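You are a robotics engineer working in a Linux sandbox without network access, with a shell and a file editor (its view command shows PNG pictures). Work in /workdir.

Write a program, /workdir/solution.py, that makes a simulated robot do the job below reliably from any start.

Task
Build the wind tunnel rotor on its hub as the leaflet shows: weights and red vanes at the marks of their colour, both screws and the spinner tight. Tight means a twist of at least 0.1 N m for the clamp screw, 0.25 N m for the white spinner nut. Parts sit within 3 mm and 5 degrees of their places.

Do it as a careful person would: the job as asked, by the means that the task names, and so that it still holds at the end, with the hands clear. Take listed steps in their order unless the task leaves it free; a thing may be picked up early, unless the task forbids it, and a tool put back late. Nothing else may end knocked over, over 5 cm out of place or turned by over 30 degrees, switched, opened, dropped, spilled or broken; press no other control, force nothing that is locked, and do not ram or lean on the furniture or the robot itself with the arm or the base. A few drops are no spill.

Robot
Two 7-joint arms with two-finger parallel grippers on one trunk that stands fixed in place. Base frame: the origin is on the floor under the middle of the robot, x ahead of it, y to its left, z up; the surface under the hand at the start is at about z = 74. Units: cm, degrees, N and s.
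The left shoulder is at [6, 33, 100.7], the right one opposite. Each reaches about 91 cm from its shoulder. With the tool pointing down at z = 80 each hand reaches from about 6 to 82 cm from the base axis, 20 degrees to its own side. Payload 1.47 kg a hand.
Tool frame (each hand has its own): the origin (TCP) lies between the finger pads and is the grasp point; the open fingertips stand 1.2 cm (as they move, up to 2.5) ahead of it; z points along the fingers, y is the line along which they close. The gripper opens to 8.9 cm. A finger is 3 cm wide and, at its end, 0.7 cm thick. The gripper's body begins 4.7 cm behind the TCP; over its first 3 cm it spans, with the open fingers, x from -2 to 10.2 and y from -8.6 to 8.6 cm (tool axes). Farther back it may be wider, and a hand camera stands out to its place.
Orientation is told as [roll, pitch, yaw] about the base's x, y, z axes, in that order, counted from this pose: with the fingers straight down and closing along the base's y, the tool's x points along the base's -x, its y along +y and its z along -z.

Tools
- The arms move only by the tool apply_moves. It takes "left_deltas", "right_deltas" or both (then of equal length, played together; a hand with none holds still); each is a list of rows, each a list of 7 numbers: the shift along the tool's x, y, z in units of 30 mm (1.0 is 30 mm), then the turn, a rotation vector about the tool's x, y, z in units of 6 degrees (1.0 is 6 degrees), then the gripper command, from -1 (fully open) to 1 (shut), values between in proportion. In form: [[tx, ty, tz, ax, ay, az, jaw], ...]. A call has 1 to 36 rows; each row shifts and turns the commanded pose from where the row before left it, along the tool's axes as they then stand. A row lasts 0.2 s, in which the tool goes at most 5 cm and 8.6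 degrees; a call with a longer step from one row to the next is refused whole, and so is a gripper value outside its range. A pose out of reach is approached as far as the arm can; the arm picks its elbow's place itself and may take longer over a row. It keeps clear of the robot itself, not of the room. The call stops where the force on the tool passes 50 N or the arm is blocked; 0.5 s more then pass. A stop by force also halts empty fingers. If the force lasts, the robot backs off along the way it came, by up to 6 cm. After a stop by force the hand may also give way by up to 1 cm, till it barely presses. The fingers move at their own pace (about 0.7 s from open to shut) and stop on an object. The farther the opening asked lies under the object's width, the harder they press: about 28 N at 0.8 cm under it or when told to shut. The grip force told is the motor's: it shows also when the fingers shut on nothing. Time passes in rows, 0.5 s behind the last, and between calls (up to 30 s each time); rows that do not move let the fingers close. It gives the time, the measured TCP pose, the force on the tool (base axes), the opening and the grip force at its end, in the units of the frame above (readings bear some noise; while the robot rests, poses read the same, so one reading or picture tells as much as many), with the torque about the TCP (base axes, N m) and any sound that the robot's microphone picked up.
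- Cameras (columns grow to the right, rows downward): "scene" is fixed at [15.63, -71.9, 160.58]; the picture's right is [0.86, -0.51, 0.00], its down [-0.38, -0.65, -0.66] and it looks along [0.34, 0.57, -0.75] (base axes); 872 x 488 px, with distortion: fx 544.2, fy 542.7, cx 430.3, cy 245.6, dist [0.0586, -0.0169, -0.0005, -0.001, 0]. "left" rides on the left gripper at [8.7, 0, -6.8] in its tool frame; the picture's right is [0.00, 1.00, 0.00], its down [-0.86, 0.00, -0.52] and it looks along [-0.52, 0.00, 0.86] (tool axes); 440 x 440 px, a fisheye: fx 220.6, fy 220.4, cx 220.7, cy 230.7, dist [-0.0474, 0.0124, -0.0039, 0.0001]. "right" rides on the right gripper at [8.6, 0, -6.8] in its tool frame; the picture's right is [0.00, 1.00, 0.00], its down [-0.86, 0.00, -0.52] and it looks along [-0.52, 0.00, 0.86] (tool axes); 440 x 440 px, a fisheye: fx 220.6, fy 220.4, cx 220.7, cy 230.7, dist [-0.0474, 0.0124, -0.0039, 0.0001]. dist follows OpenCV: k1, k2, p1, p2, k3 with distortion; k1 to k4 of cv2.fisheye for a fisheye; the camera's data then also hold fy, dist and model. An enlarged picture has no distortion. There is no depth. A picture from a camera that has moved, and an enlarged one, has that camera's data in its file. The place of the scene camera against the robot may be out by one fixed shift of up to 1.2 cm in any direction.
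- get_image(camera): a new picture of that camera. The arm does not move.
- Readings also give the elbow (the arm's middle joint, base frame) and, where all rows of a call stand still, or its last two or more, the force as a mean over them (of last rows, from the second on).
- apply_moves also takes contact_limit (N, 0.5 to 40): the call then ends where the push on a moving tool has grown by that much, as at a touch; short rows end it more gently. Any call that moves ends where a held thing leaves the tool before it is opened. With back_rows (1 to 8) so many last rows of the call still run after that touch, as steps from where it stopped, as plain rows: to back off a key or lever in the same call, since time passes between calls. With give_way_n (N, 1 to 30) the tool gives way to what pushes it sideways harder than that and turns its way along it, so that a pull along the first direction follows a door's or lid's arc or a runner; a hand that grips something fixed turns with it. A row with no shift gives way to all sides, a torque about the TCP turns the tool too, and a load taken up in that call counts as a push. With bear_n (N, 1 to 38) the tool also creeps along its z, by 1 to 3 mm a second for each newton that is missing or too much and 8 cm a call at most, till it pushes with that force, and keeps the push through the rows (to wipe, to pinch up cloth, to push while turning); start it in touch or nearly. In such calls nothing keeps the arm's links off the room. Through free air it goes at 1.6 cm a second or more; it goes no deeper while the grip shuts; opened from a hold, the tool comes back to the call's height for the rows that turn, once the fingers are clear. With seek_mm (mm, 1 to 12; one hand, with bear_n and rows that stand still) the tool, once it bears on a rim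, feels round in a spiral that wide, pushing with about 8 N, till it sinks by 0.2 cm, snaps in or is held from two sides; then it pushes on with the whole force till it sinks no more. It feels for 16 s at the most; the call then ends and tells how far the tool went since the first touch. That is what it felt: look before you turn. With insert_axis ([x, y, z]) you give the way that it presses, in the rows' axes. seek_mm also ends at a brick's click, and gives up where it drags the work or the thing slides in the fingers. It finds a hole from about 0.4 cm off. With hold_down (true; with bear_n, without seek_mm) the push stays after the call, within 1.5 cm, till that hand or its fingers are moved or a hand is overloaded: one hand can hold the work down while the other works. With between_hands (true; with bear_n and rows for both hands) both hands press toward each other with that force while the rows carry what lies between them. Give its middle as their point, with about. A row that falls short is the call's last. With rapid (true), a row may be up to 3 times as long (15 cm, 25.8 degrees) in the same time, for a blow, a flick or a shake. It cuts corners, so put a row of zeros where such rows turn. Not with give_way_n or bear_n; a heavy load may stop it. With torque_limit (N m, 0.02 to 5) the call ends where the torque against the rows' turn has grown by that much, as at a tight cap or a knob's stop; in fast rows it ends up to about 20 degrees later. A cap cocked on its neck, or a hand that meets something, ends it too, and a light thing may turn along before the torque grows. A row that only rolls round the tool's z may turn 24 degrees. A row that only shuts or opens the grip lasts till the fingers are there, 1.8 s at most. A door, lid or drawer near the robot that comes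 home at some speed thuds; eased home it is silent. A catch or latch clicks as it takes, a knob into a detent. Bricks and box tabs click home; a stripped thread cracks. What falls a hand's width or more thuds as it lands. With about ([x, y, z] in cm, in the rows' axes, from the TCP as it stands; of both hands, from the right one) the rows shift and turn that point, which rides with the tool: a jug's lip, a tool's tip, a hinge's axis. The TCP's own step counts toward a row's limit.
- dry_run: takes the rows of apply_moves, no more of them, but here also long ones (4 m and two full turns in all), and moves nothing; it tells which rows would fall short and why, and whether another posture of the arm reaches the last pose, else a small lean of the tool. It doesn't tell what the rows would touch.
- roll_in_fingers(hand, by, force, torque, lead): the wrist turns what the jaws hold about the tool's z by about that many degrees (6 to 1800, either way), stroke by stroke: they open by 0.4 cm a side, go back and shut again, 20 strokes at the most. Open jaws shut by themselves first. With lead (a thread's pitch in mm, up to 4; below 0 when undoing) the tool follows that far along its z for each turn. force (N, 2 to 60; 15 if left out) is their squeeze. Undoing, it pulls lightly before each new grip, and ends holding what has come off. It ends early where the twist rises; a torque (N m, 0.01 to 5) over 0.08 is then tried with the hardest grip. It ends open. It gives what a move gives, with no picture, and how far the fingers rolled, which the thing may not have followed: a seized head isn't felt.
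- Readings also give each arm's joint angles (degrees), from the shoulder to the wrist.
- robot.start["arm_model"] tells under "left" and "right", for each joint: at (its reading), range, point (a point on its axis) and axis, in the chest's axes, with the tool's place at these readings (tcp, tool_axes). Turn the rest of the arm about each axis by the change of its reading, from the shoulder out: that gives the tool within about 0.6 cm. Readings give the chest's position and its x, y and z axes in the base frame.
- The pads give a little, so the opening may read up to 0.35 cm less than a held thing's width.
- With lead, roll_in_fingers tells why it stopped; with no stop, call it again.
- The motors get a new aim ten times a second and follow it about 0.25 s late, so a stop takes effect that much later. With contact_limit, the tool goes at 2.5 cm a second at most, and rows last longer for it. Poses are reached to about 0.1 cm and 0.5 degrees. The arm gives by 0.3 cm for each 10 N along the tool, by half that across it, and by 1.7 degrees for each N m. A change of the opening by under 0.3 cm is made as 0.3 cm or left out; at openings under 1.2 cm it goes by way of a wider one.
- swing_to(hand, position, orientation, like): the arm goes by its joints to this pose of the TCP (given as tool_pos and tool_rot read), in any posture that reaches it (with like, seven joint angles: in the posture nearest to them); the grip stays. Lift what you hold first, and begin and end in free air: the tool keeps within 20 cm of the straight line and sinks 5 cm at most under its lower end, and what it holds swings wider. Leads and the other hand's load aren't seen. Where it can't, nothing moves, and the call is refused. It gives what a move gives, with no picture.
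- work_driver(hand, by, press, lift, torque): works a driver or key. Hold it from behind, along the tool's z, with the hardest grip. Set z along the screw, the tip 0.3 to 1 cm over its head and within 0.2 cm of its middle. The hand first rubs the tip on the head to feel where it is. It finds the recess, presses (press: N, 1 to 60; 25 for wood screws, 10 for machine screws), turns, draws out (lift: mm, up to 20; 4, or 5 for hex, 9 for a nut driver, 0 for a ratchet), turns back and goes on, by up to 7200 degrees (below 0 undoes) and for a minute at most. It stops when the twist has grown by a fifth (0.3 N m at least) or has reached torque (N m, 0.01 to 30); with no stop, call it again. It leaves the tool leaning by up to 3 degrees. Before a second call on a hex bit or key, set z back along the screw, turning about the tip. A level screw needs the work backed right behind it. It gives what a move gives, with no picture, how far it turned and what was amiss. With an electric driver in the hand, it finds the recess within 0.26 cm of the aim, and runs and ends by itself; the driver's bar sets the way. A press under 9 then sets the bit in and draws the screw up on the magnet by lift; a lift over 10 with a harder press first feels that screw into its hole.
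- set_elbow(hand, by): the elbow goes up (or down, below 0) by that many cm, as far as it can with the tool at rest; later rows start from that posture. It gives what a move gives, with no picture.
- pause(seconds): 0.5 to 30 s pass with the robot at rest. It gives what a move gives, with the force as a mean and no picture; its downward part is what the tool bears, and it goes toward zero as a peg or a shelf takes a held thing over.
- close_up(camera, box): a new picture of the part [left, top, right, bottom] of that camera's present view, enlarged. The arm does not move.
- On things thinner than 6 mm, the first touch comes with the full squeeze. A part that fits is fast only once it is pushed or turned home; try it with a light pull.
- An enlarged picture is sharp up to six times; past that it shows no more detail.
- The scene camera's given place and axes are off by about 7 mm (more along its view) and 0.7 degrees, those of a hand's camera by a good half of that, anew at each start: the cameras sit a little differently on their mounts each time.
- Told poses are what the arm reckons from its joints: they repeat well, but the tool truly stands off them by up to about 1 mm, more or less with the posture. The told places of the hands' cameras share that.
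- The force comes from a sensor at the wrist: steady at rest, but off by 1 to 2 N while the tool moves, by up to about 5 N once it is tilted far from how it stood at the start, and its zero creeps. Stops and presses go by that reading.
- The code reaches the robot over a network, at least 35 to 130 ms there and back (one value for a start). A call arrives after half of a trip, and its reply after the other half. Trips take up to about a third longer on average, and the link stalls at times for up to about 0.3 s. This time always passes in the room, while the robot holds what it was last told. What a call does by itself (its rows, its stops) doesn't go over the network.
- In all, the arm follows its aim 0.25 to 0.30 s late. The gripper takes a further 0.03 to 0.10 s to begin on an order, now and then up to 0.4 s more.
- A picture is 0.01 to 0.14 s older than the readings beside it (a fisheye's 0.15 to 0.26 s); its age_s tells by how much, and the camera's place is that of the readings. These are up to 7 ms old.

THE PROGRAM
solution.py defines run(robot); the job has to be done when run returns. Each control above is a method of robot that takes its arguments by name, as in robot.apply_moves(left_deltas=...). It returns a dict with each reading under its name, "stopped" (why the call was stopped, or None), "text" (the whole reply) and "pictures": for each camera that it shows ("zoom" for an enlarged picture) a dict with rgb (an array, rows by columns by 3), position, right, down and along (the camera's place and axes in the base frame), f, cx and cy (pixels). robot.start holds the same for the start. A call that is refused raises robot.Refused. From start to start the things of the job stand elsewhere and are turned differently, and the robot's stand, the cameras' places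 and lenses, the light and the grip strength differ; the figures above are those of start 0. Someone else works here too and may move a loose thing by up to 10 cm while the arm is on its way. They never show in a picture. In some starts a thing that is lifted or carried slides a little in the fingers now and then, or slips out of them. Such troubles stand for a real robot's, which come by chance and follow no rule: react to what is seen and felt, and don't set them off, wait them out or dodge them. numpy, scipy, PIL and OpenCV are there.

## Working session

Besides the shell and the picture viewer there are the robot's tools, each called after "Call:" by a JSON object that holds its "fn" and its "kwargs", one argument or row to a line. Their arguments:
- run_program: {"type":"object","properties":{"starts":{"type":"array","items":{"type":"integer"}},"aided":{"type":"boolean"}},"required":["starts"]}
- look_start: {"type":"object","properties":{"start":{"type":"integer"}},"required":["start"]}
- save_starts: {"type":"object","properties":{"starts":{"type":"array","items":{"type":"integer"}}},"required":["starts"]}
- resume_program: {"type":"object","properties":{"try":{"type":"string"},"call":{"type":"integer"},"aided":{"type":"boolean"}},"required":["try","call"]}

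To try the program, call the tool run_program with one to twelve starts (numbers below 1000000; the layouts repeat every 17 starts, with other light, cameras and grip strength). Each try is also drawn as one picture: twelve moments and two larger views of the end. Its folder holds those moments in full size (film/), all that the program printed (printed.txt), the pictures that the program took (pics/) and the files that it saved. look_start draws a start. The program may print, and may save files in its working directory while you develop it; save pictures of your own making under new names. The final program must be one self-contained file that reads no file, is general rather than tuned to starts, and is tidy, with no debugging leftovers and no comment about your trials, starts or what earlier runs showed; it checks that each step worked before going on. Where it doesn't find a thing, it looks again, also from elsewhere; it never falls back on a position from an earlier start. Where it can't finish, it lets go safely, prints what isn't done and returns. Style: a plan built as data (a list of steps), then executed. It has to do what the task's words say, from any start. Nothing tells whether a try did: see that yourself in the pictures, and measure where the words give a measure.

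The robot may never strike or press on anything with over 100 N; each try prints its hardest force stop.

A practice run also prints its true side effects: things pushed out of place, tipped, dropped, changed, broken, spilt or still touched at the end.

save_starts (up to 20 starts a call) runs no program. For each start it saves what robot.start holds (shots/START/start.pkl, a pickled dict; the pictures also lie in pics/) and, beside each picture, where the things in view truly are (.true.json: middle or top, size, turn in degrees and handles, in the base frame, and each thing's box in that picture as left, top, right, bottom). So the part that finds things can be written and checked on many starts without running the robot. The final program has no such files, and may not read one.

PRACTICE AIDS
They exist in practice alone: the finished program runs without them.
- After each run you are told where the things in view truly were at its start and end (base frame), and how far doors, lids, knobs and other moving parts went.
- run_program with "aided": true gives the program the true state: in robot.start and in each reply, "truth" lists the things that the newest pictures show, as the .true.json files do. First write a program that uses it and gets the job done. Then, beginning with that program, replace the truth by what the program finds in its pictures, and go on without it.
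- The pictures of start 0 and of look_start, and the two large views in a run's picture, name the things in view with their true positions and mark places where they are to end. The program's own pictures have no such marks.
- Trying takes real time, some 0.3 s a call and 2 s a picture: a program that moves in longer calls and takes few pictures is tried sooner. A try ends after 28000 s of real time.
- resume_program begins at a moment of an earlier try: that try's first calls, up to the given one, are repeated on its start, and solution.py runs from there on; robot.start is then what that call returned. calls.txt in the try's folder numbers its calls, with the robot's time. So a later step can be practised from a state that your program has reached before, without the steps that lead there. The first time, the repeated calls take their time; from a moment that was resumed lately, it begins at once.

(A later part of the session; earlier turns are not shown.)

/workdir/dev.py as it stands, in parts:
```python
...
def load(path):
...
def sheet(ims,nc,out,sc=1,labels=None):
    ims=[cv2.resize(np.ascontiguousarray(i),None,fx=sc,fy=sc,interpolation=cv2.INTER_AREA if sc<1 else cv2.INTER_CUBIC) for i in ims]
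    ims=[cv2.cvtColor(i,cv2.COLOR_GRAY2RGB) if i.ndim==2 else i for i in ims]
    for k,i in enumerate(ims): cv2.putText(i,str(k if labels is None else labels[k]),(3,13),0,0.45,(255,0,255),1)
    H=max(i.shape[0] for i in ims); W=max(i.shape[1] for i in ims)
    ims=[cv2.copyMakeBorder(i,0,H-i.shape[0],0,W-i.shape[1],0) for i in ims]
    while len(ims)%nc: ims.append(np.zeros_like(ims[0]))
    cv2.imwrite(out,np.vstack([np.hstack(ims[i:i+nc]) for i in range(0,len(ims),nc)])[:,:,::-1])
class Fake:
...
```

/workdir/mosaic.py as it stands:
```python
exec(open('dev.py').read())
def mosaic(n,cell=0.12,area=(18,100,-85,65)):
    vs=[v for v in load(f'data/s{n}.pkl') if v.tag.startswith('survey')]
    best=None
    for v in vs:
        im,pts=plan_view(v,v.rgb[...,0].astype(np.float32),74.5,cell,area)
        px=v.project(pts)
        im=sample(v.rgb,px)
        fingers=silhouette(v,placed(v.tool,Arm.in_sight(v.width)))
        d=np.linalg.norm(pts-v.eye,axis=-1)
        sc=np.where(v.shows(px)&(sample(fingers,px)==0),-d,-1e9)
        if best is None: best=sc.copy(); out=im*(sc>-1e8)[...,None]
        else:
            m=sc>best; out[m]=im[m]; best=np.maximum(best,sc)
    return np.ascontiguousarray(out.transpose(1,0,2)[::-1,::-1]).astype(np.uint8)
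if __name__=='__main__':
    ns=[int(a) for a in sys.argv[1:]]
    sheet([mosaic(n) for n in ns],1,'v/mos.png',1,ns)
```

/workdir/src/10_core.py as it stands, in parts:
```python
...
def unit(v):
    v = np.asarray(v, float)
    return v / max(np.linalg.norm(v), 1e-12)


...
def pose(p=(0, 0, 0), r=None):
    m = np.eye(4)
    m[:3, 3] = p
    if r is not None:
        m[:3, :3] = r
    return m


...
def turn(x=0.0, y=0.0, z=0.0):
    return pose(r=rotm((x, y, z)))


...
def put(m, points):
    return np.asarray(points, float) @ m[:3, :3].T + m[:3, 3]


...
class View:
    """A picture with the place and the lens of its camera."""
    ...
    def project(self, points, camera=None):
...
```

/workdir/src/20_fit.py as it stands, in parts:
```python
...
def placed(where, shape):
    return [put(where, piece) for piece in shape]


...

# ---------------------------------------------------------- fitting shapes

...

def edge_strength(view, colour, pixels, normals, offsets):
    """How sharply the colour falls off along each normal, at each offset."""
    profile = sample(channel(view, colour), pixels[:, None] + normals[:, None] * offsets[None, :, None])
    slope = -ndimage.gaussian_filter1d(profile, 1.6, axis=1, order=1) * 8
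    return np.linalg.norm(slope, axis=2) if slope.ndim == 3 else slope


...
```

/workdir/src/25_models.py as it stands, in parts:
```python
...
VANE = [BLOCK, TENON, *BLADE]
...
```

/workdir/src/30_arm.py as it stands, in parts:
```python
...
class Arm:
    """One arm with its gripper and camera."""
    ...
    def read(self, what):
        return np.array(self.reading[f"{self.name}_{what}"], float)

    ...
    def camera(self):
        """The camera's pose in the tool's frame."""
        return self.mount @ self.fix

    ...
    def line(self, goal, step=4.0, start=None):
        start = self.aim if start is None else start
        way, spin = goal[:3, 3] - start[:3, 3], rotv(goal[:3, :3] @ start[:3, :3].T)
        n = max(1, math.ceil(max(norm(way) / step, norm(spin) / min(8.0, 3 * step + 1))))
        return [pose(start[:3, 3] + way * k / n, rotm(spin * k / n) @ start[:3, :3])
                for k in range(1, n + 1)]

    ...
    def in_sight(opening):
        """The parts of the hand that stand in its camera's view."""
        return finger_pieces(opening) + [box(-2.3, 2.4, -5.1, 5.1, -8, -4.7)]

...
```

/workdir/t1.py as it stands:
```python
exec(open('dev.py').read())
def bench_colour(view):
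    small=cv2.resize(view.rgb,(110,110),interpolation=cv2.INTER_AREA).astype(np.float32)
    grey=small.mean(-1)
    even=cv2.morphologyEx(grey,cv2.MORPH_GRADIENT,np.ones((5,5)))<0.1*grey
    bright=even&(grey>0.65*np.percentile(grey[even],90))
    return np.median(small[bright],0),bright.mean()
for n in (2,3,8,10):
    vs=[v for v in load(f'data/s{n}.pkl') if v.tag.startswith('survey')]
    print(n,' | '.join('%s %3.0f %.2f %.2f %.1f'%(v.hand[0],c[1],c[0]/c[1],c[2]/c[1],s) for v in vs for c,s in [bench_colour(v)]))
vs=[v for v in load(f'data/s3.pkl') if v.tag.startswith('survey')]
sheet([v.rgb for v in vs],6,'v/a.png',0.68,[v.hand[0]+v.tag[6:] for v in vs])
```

View /workdir/v/a.png

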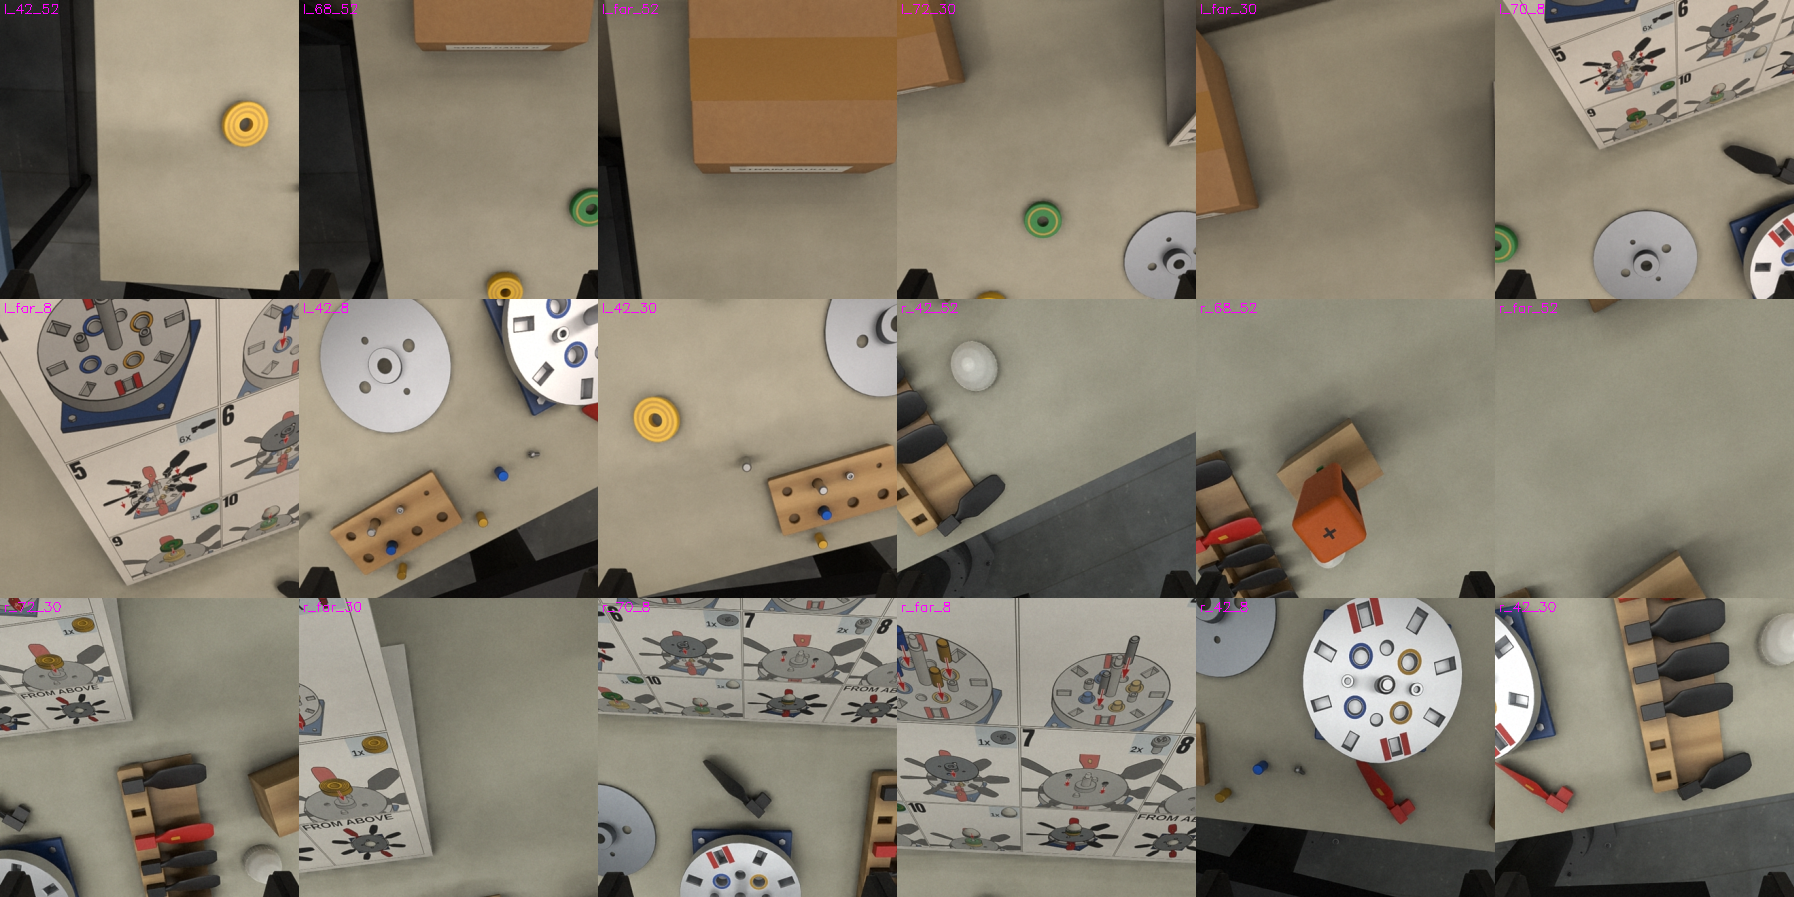

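```bash
cd /workdir && cat shots/3/pics/000_scene.true.json | head -c 900; cat > t2.py <<'E'
exec(open('t1.py').read().split('for n in')[0])
S=200;W=900
img=np.zeros((W,W,3));cnt=np.zeros((W,W))
for n in range(17):
    vs=[v for v in load(f'data/s{n}.pkl') if v.tag.startswith('survey')]
    for h in('left','right'):
        c=np.median([c/c[1] for v in vs if v.hand==h for c in [bench_colour(v)[0]]],0)
        for v in vs:
            if v.hand!=h or 'far' in v.tag: continue
            rgb=cv2.GaussianBlur(v.rgb.astype(np.float32),(0,0),1.0)
            e=cv2.morphologyEx(rgb.mean(-1),cv2.MORPH_GRADIENT,np.ones((3,3)))<8
            b=(rgb/c)[e]; l=np.log(b+12)
            x=np.clip((l[:,0]-l[:,1])*S*1.3+W*.4,0,W-1).astype(int); y=np.clip(-(l[:,2]-l[:,1])*S*1.5+W*.4,0,W-1).astype(int)
            np.add.at(img,(y,x),rgb[e]); np.add.at(cnt,(y,x),1)
img=(img/np.maximum(cnt,1)[...,None]); img[cnt<2]=255
img=img.astype(np.uint8)
for k in range(-10,11):
    cv2.line(img,(int(W*.4+k*.2*S*1.3),0),(int(W*.4+k*.2*S*1.3),W),(200,200,255) if k else (0,0,255),1)
    cv2.line(img,(0,int(W*.4+k*.2*S*1.5)),(W,int(W*.4+k*.2*S*1.5)),(200,200,255) if k else (0,0,255),1)
cv2.imwrite('v/a.png',img[...,::-1])
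E
python3 t2.py
```

```text
{"time_s": 0.0, "things": [{"name": "brass balance weight", "centre": [27.9, 15.4, 75.4], "size": [1.4, 1.4, 2.8], "yaw": -176.0, "tilt": 0, "foot_top_z": [74.0, 76.8], "box": [230, 211, 239, 225]}, {"name": "brass balance weight", "centre": [31.5, 1.4, 75.4], "size": [1.4, 1.4, 2.8], "yaw": -83.0, "tilt": 0, "foot_top_z": [74.0, 76.8], "box": [275, 245, 286, 259]}, {"name": "blue balance weight", "centre": [32.6, 14.8, 76.0], "size": [1.4, 1.4, 2.8], "yaw": -81.0, "tilt": 0, "foot_top_z": [74.6, 77.4], "box": [251, 200, 260, 213]}, {"name": "blue balance weight", "centre": [36.9, -3.2, 75.4], "size": [1.4, 1.4, 2.8], "yaw": 45.0, "tilt": 0, "foot_top_z": [74.0, 76.8], "box": [313, 246, 322, 261]}, {"name": "steel dowel pin", "centre": [40.8, 24.7, 76.2], "size": [1.2, 1.2, 4.4], "yaw": -157.0, "tilt": 0, "foot_top_z": [74.0, 78.4], "box": [266, 157, 276, 176]}, {"name": "steel dowel pin
```

View /workdir/v/a.png

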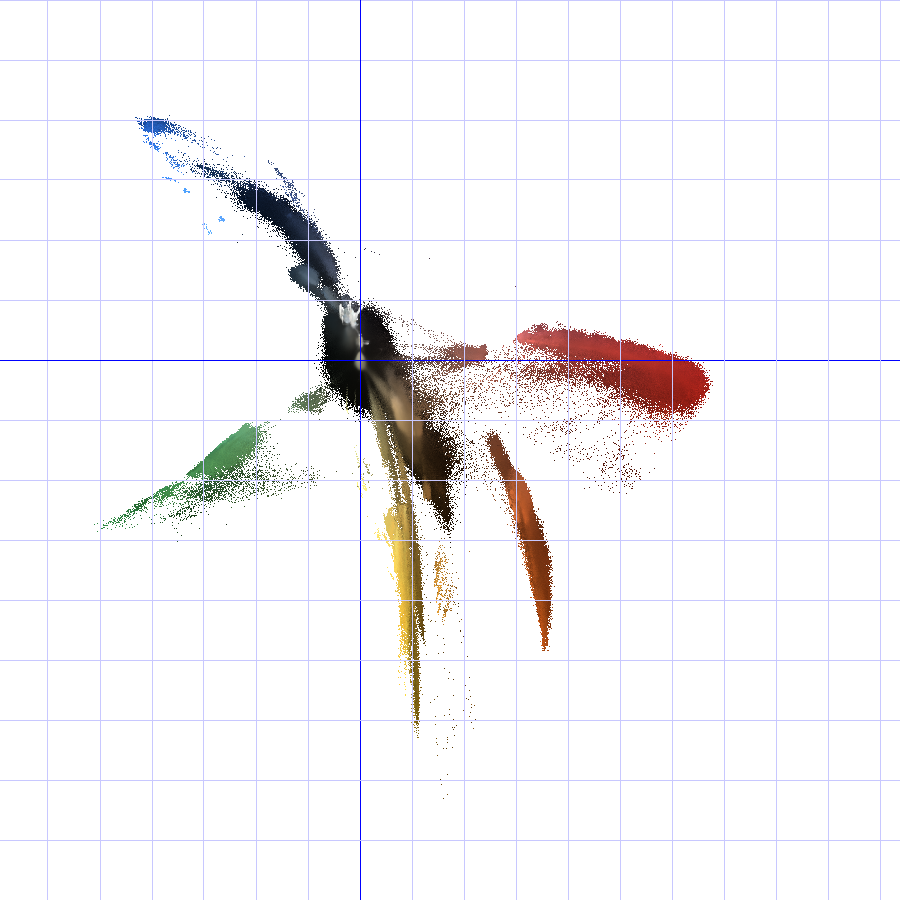

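```bash
cd /workdir && python3 - <<'E'
import re
s=open('src/20_fit.py').read()
a=s.index('# ---------------------------------------------------------- fitting shapes')
b=s.index('def edge_strength')
new='''# ----------------------------------------------------------------- colours

def ramp(x, low, high):
    return np.clip((x - low) / (high - low), 0, 1)


def white_balance(views):
    """The gains that make the bench grey in these views of one camera."""
    colours = []
    for view in views:
        small = cv2.resize(view.rgb, (110, 110), interpolation=cv2.INTER_AREA).astype(np.float32)
        grey = small.mean(-1)
        even = cv2.morphologyEx(grey, cv2.MORPH_GRADIENT, np.ones((5, 5))) < 0.1 * grey + 1
        colours.append(np.median(small[even & (grey > 0.65 * np.percentile(grey[even], 90))], 0))
    return np.median([c[1] / c for c in colours], 0).astype(np.float32)


# How much a pixel is of each colour, from its redness r and blueness b (logarithms of
# their ratio to green) and from its lightness against the bench's.
COLOURS = {
    "red": lambda r, b, light: ramp(r, 0.2, 0.75) * ramp(b + 0.3 * r, -0.12, 0.0),
    "orange": lambda r, b, light: ramp(r, 0.3, 0.52) * ramp(b + 0.3 * r, 0.0, -0.1),
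    "green": lambda r, b, light: ramp(r, -0.1, -0.42) * ramp(b, 0.05, -0.05),
    "blue": lambda r, b, light: ramp(b - r, 0.3, 0.95),
    "yellow": lambda r, b, light: ramp(b + 1.7 * np.abs(r), -0.02, -0.26),
    "wood": lambda r, b, light: (ramp(r - b, 0.1, 0.32) * ramp(r, 0.5, 0.38)
                                 * ramp(b + 1.7 * r, -0.2, -0.05) * ramp(b + 0.3 * r, 0.0, -0.05)),
    "steel": lambda r, b, light: ramp(b - r / 2, 0.025, 0.14) * ramp(b - r, 0.5, 0.35),
    "black": lambda r, b, light: ramp(light, 0.75, 0.3) * ramp(r - b, 0.3, 0.05) * ramp(b - r, 0.5, 0.3),
    "bench": lambda r, b, light: ramp(np.hypot(r, b), 0.11, 0.06) * ramp(light, 0.42, 0.6),
    "vivid": lambda r, b, light: ramp(np.abs(r - b + 0.15), 0.1, 0.9),
    "dark": lambda r, b, light: -light,
}


def channel(view, name):
    """An image in which things of this colour are high; "any" keeps all three colours."""
    if not view.channels:
        rgb = cv2.GaussianBlur(view.rgb.astype(np.float32), (0, 0), 0.8) * view.balance
        r, g, b = cv2.split(np.log(rgb + 12))
        r, b, light = r - g, b - g, rgb.mean(-1)
        bench = light[(np.hypot(r, b) < 0.04) & (light > 70) & (light < 240)]
        level = np.percentile(bench, 60) if len(bench) > 3000 else 170.0
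        view.channels = {"any": rgb / 200, "tints": (r, b, light / float(level))}
    if name not in view.channels:
        view.channels[name] = COLOURS[name](*view.channels["tints"]).astype(np.float32)
    return view.channels[name]


# ---------------------------------------------------------- fitting shapes

'''
open('src/20_fit.py','w').write(s[:a]+new+s[b:])
E
cat >> dev.py <<'E'
def survey_of(n,tag='survey'):
    al=load(f'/workdir/data/s{n}.pkl')
    for h in ('left','right'):
        b=white_balance([v for v in al if v.hand==h and v.tag.startswith('survey')])
        for v in al:
            if v.hand==h: v.balance=b; v.fingers=placed(v.tool,Arm.in_sight(v.width))
    return [v for v in al if v.tag.startswith(tag)]
E
cat > t3.py <<'E'
exec(open('dev.py').read())
ims=[];lab=[]
for n,tags in ((3,('l_42_8','r_42_30')),(8,('r_68_52',)),(10,('r_42_8',))):
  for v in survey_of(n):
    if v.hand[0]+v.tag[6:] in tags:
        ims.append(v.rgb);lab.append(str(n))
        col=sum(channel(v,c)[...,None]*np.array(k) for c,k in dict(red=(255,0,0),orange=(255,0,255),green=(0,255,0),blue=(0,0,255),yellow=(255,255,0),wood=(120,70,20)).items())
        ims.append(np.clip(col,0,255).astype(np.uint8));lab.append('')
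        for c in ('steel','black','bench'): ims.append((channel(v,c)*255).astype(np.uint8));lab.append(c)
sheet(ims,5,'v/a.png',0.8,lab)
E
python3 t3.py
```

```text
(no output)
```

View /workdir/v/a.png

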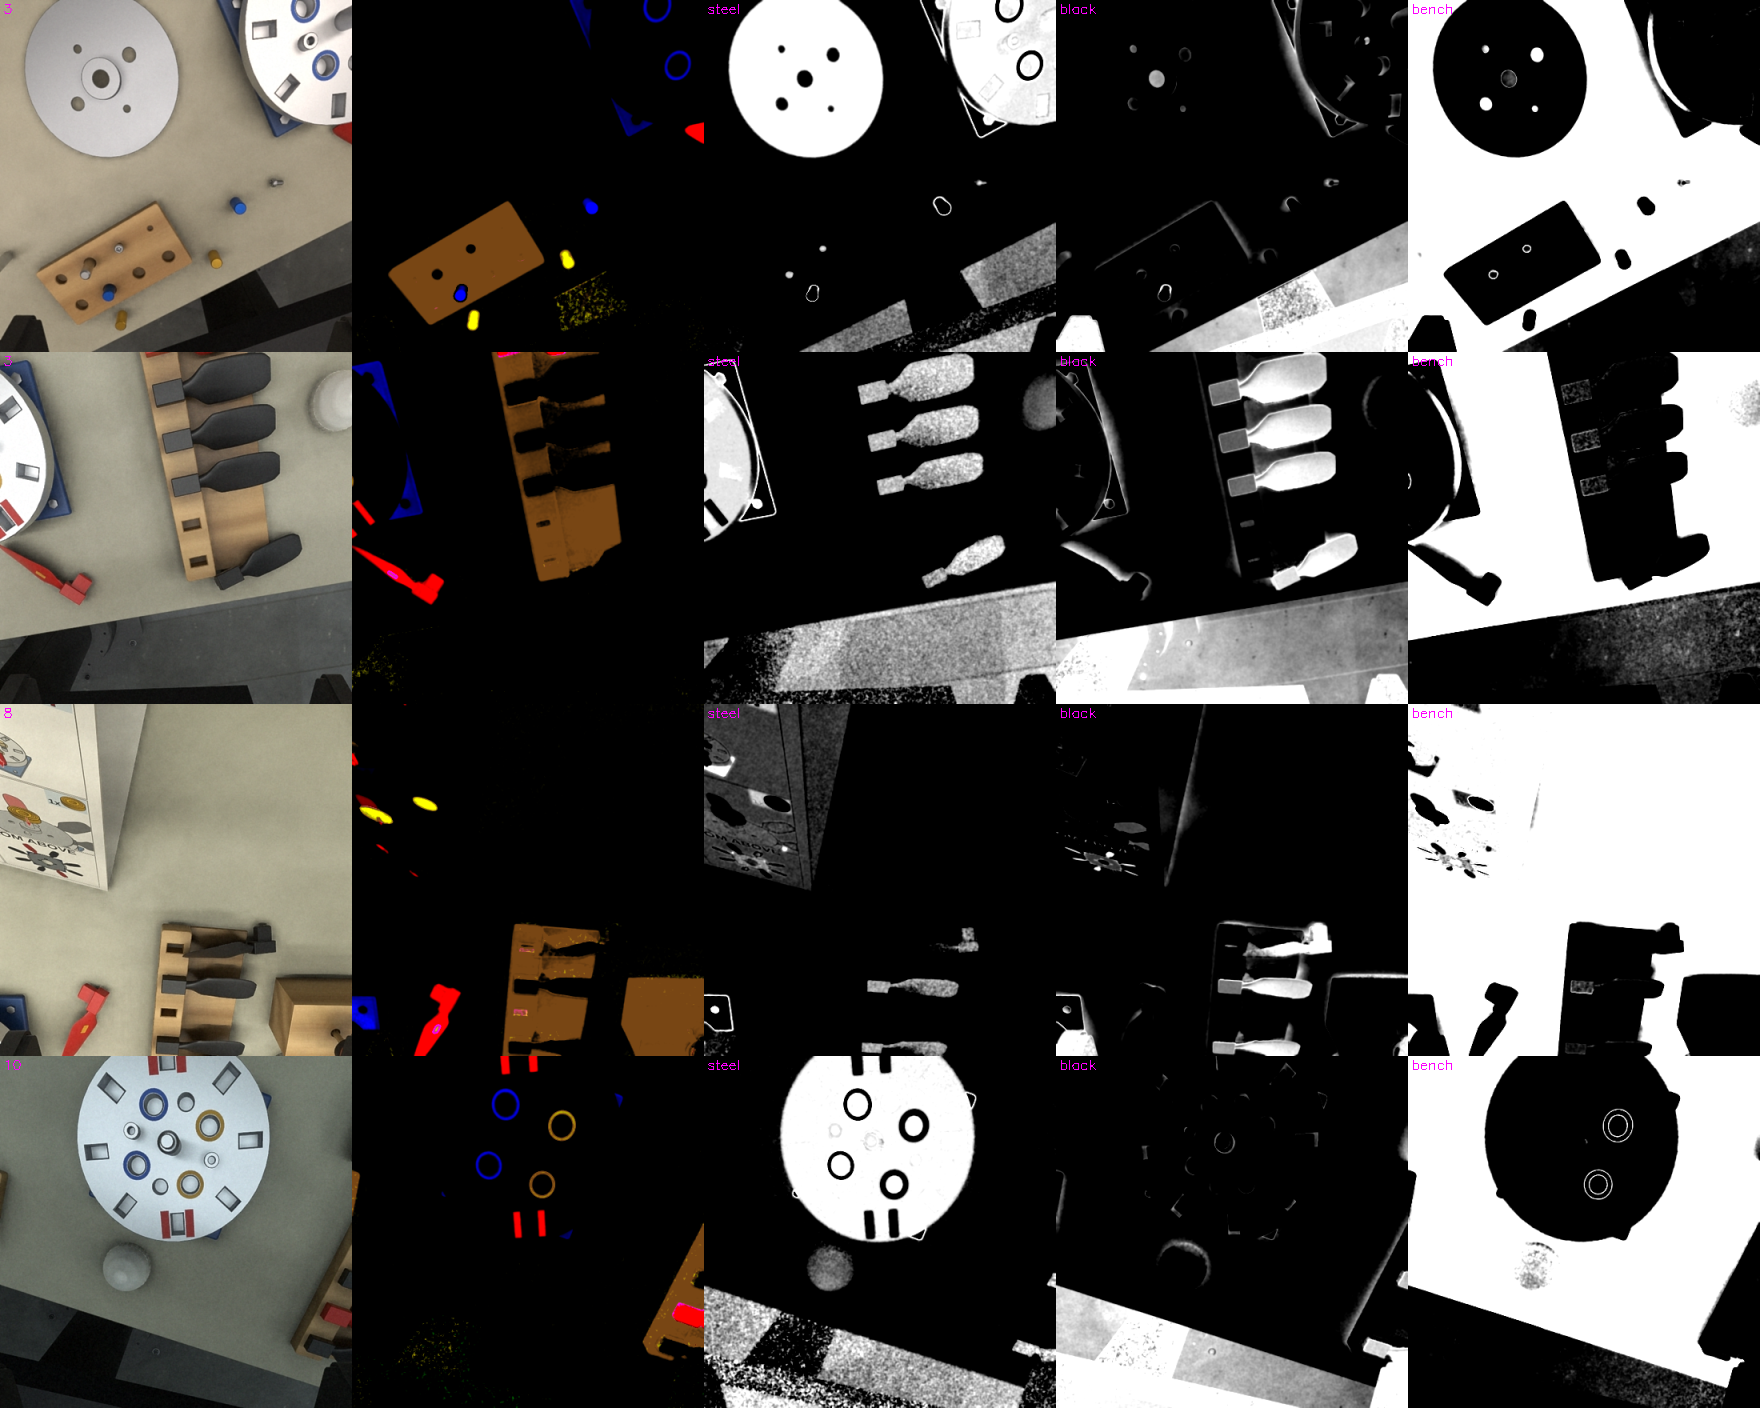

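```bash
cd /workdir && cat > t4.py <<'E'
exec(open('dev.py').read())
import json
# stable poses of the vane by descending the height of the centre of mass
P=np.vstack(VANE)
vol=[ConvexHull(p).volume for p in VANE]; cen=[p.mean(0) for p in VANE]
com=np.average(cen,0,vol); print(vol,com)
for com in (com,np.array([2.2,0,.4])):
    rng=np.random.default_rng(0); res={}
    for _ in range(300):
        u=unit(rng.normal(size=3)); h=lambda u:com@u-(P@u).min()
        for s in (0.03,0.01,0.003):
            for _ in range(300):
                w=unit(u+s*rng.normal(size=3))
                if h(w)<h(u): u=w
        roll=math.degrees(math.atan2(u[1],u[2])); pitch=-math.degrees(math.asin(u[0]))
        res.setdefault(round(roll/8),[]).append((roll,pitch,-(P@u).min(),h(u)))
    for k,r in sorted(res.items()): print(len(r),np.median(r,0))
    print()
for n in range(17):
    T={}
    for f in glob.glob(f'shots/{n}/pics/*.true.json'):
        for t in json.load(open(f))['things']: T[tuple(t['centre'])]=t
    print(n,len(T),[(t['tilt'],t['centre'][2]) for t in T.values() if 'vane' in t['name'] and t['centre'][2]<76.55])
E
python3 t4.py
cat > t5.py <<'E'
exec(open('dev.py').read())
exec(open('mosaic.py').read().split("if __name__")[0])
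ims=[]
for n in (3,9):
  for v in survey_of(n,''):
    if v.hand[0]+v.tag in ('lhub_-40','lhub_40','rsurvey_68_52','lsurvey_70_8'): ims.append(v.rgb)
sheet(ims,4,'v/a.png',1)
E
python3 t5.py
```

```text
[5.930354184731118, 3.1995, 0.4346118955322387, 0.6054168588583779, 10.127865346357146] [3.303 0.    0.45 ]
1 [-153.726  -89.993    1.2      4.503]
1 [-90.27  -89.984   1.2     4.503]
74 [-70.22   -0.078   1.034   1.191]
3 [-61.561   3.461   1.283   1.298]
5 [-54.764   6.137   1.454   1.36 ]
2 [-47.809   8.311   1.599   1.42 ]
4 [-40.067  10.546   1.729   1.463]
3 [-29.644  13.104   1.872   1.504]
9 [-22.894  14.238   1.933   1.522]
14 [-16.541  14.959   1.966   1.53 ]
8 [-8.249 14.855  1.972  1.556]
3 [ -0.019 -80.164   1.171   4.502]
2 [ 8.671 12.816  1.962  1.663]
13 [37.417  6.321  1.723  1.715]
8 [49.725  0.401  1.461  1.729]
1 [ 97.394 -89.986   1.2     4.503]
14 [121.263   0.33    1.464   1.211]
18 [127.163   1.435   1.55    1.195]
9 [134.671   2.818   1.636   1.158]
3 [144.661   4.05    1.693   1.094]
2 [152.417   4.835   1.702   1.027]
2 [161.438   5.305   1.671   0.941]
101 [165.259   5.144   1.641   0.911]

1 [-90.27  -89.984   1.2     3.4  ]
20 [-76.403  -3.819   0.934   1.175]
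70 [-70.312  -0.133   1.032   1.172]
1 [-65.67    1.828   1.174   1.269]
4 [-56.772   5.291   1.405   1.42 ]
1 [-46.413 -89.991   1.2     3.4  ]
3 [-41.095  10.281   1.715   1.619]
2 [-34.878  11.905   1.803   1.671]
3 [-27.105  13.565   1.9     1.73 ]
6 [-15.88   15.002   1.968   1.77 ]
5 [-4.843 14.561  1.963  1.795]
4 [ -0.016 -80.159   1.171   3.407]
1 [ 7.918 12.947  1.962  1.856]
1 [48.133  1.145  1.498  1.721]
1 [55.588 -1.966  1.381  1.682]
2 [ 66.422 -48.243   1.191   2.49 ]
3 [71.4   -7.671  1.117  1.537]
3 [76.836 -9.155  1.029  1.47 ]
8 [90.826 -8.162  1.07   1.377]
6 [95.308 -6.692  1.142  1.362]
10 [103.935  -3.789   1.262   1.311]
28 [115.322  -0.606   1.388   1.241]
20 [119.429  -0.035   1.433   1.238]
97 [165.29    5.13    1.64    1.058]

0 16 [(76, 75.1), (76, 75.1), (76, 75.1)]
1 16 [(76, 75.1), (76, 75.1), (76, 75.1), (9, 75.2)]
2 16 [(76, 75.1), (76, 75.1)]
3 16 [(76, 75.1), (76, 75.1), (20, 74.8)]
4 16 [(76, 75.1), (76, 75.1), (76, 75.1)]
5 16 [(14, 74.9), (76, 75.1), (18, 75.2)]
6 16 [(76, 75.1), (76, 75.1), (76, 75.1)]
7 16 [(76, 75.1), (76, 75.1), (76, 75.1), (18, 75.2)]
8 16 [(76, 75.1), (74, 76.3), (76, 75.1)]
9 16 [(76, 75.1), (14, 74.9)]
10 16 [(76, 75.1), (76, 75.1)]
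11 16 [(76, 75.1), (76, 75.1)]
12 16 [(76, 75.1), (76, 75.1)]
13 16 [(76, 75.1), (76, 75.1), (76, 75.1)]
14 16 [(76, 75.1), (76, 75.1), (76, 75.1)]
15 16 [(76, 75.1), (76, 75.1), (76, 75.1)]
16 16 [(18, 75.2), (76, 75.1), (76, 75.1), (76, 75.1)]
```

View /workdir/v/a.png

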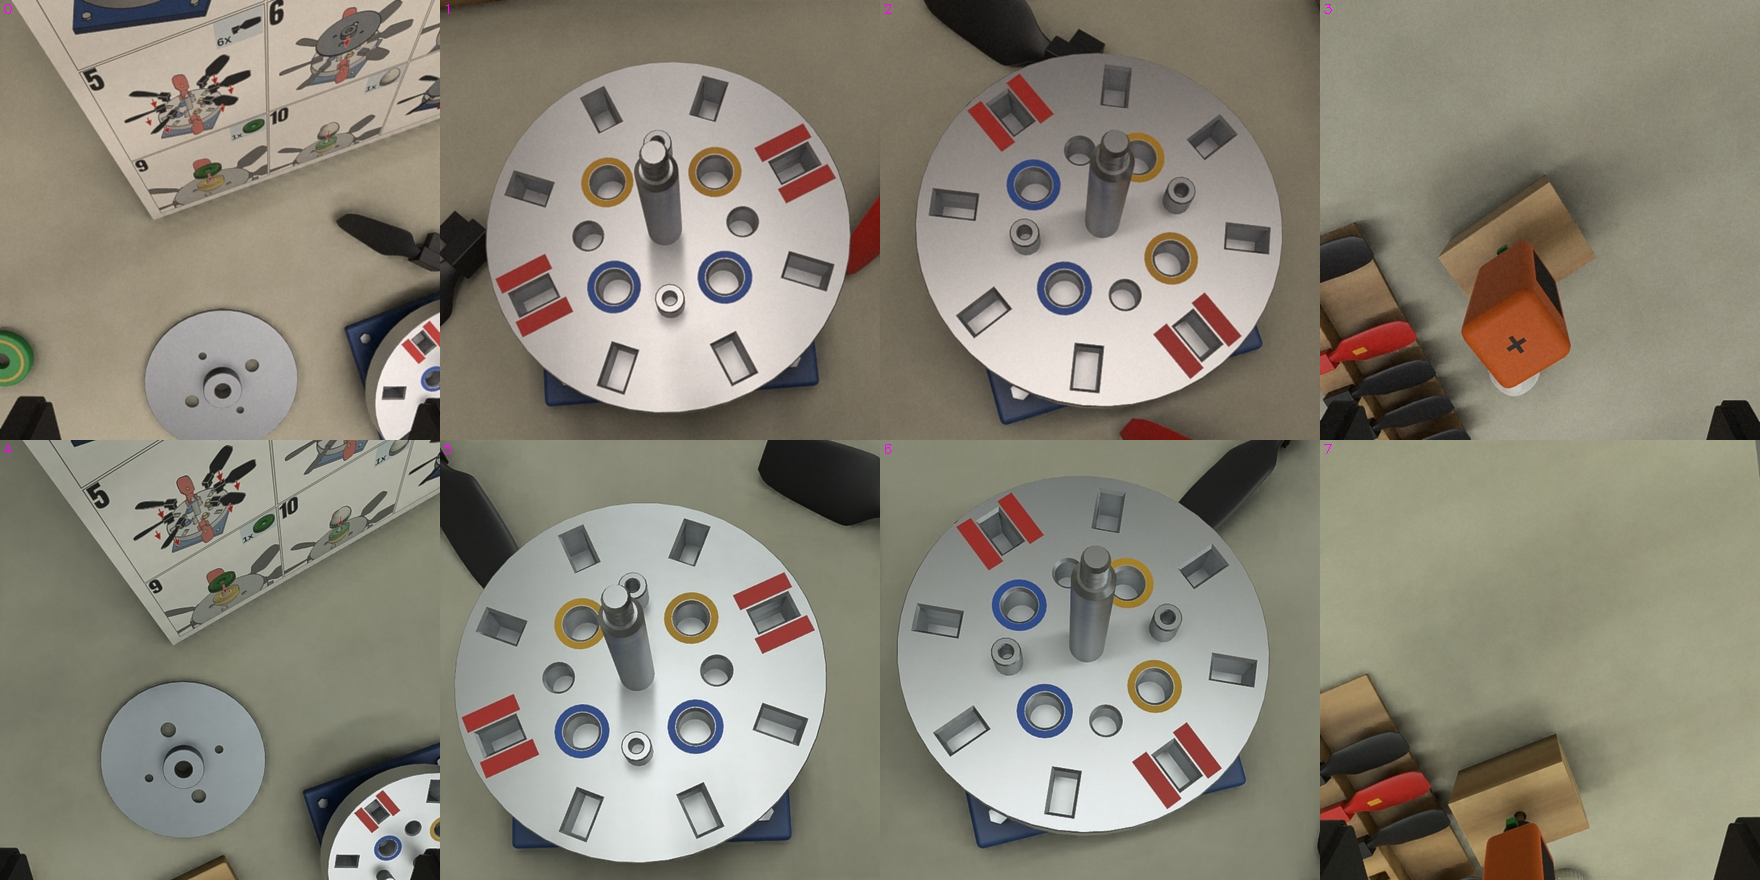

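```bash
cd /workdir && cat > t6.py <<'E'
exec(open('dev.py').read())
v=View(Fake(0).start['pictures']['scene'])
px=np.array([[490,28],[652,105],[575,237],[627,197.]])
def f(x):
    P=pose((x[0],x[1],74))@turn(z=x[2]); W,d,h,e=x[3:]
    return np.r_[(v.project(put(P,[[d,W/2,h],[d,-W/2,h],[0,-W/2,0],[e,-W/2,0]]))-px).ravel(),(x[2]-11)*3]
r=least_squares(f,[78,1,11,42,10,25,12]); print(r.x,r.fun)
ims=[]
for n in (0,9,14):
    vs=survey_of(n); H=vs[-1].extra['hub']
    for v in vs:
        if v.tag[6:] in('_70_8','_42_30') and v.hand=='right':
            im=cv2.resize(v.rgb,None,fx=2,fy=2)
            B=H@turn(z=-22.5)
            for z in (-6.6,-5.4):
                cv2.polylines(im,[np.int32(v.project(put(B,[[7.5,7.5,z],[7.5,-7.5,z],[-7.5,-7.5,z],[-7.5,7.5,z]]))*2+.5)],True,(0,255,0),1)
            c=np.clip(v.project(H[:3,3]-[0,0,6])*2,220,660).astype(int)
            ims.append(im[c[1]-220:c[1]+220,c[0]-220:c[0]+220])
sheet(ims,3,'v/a.png')
E
python3 t6.py
```

```text
[78.44   1.366 11.328 42.107 14.303 26.278 18.73 ] [ 0.687 -1.365 -0.556  1.142  0.024  0.032 -0.026 -0.034  0.983]
```

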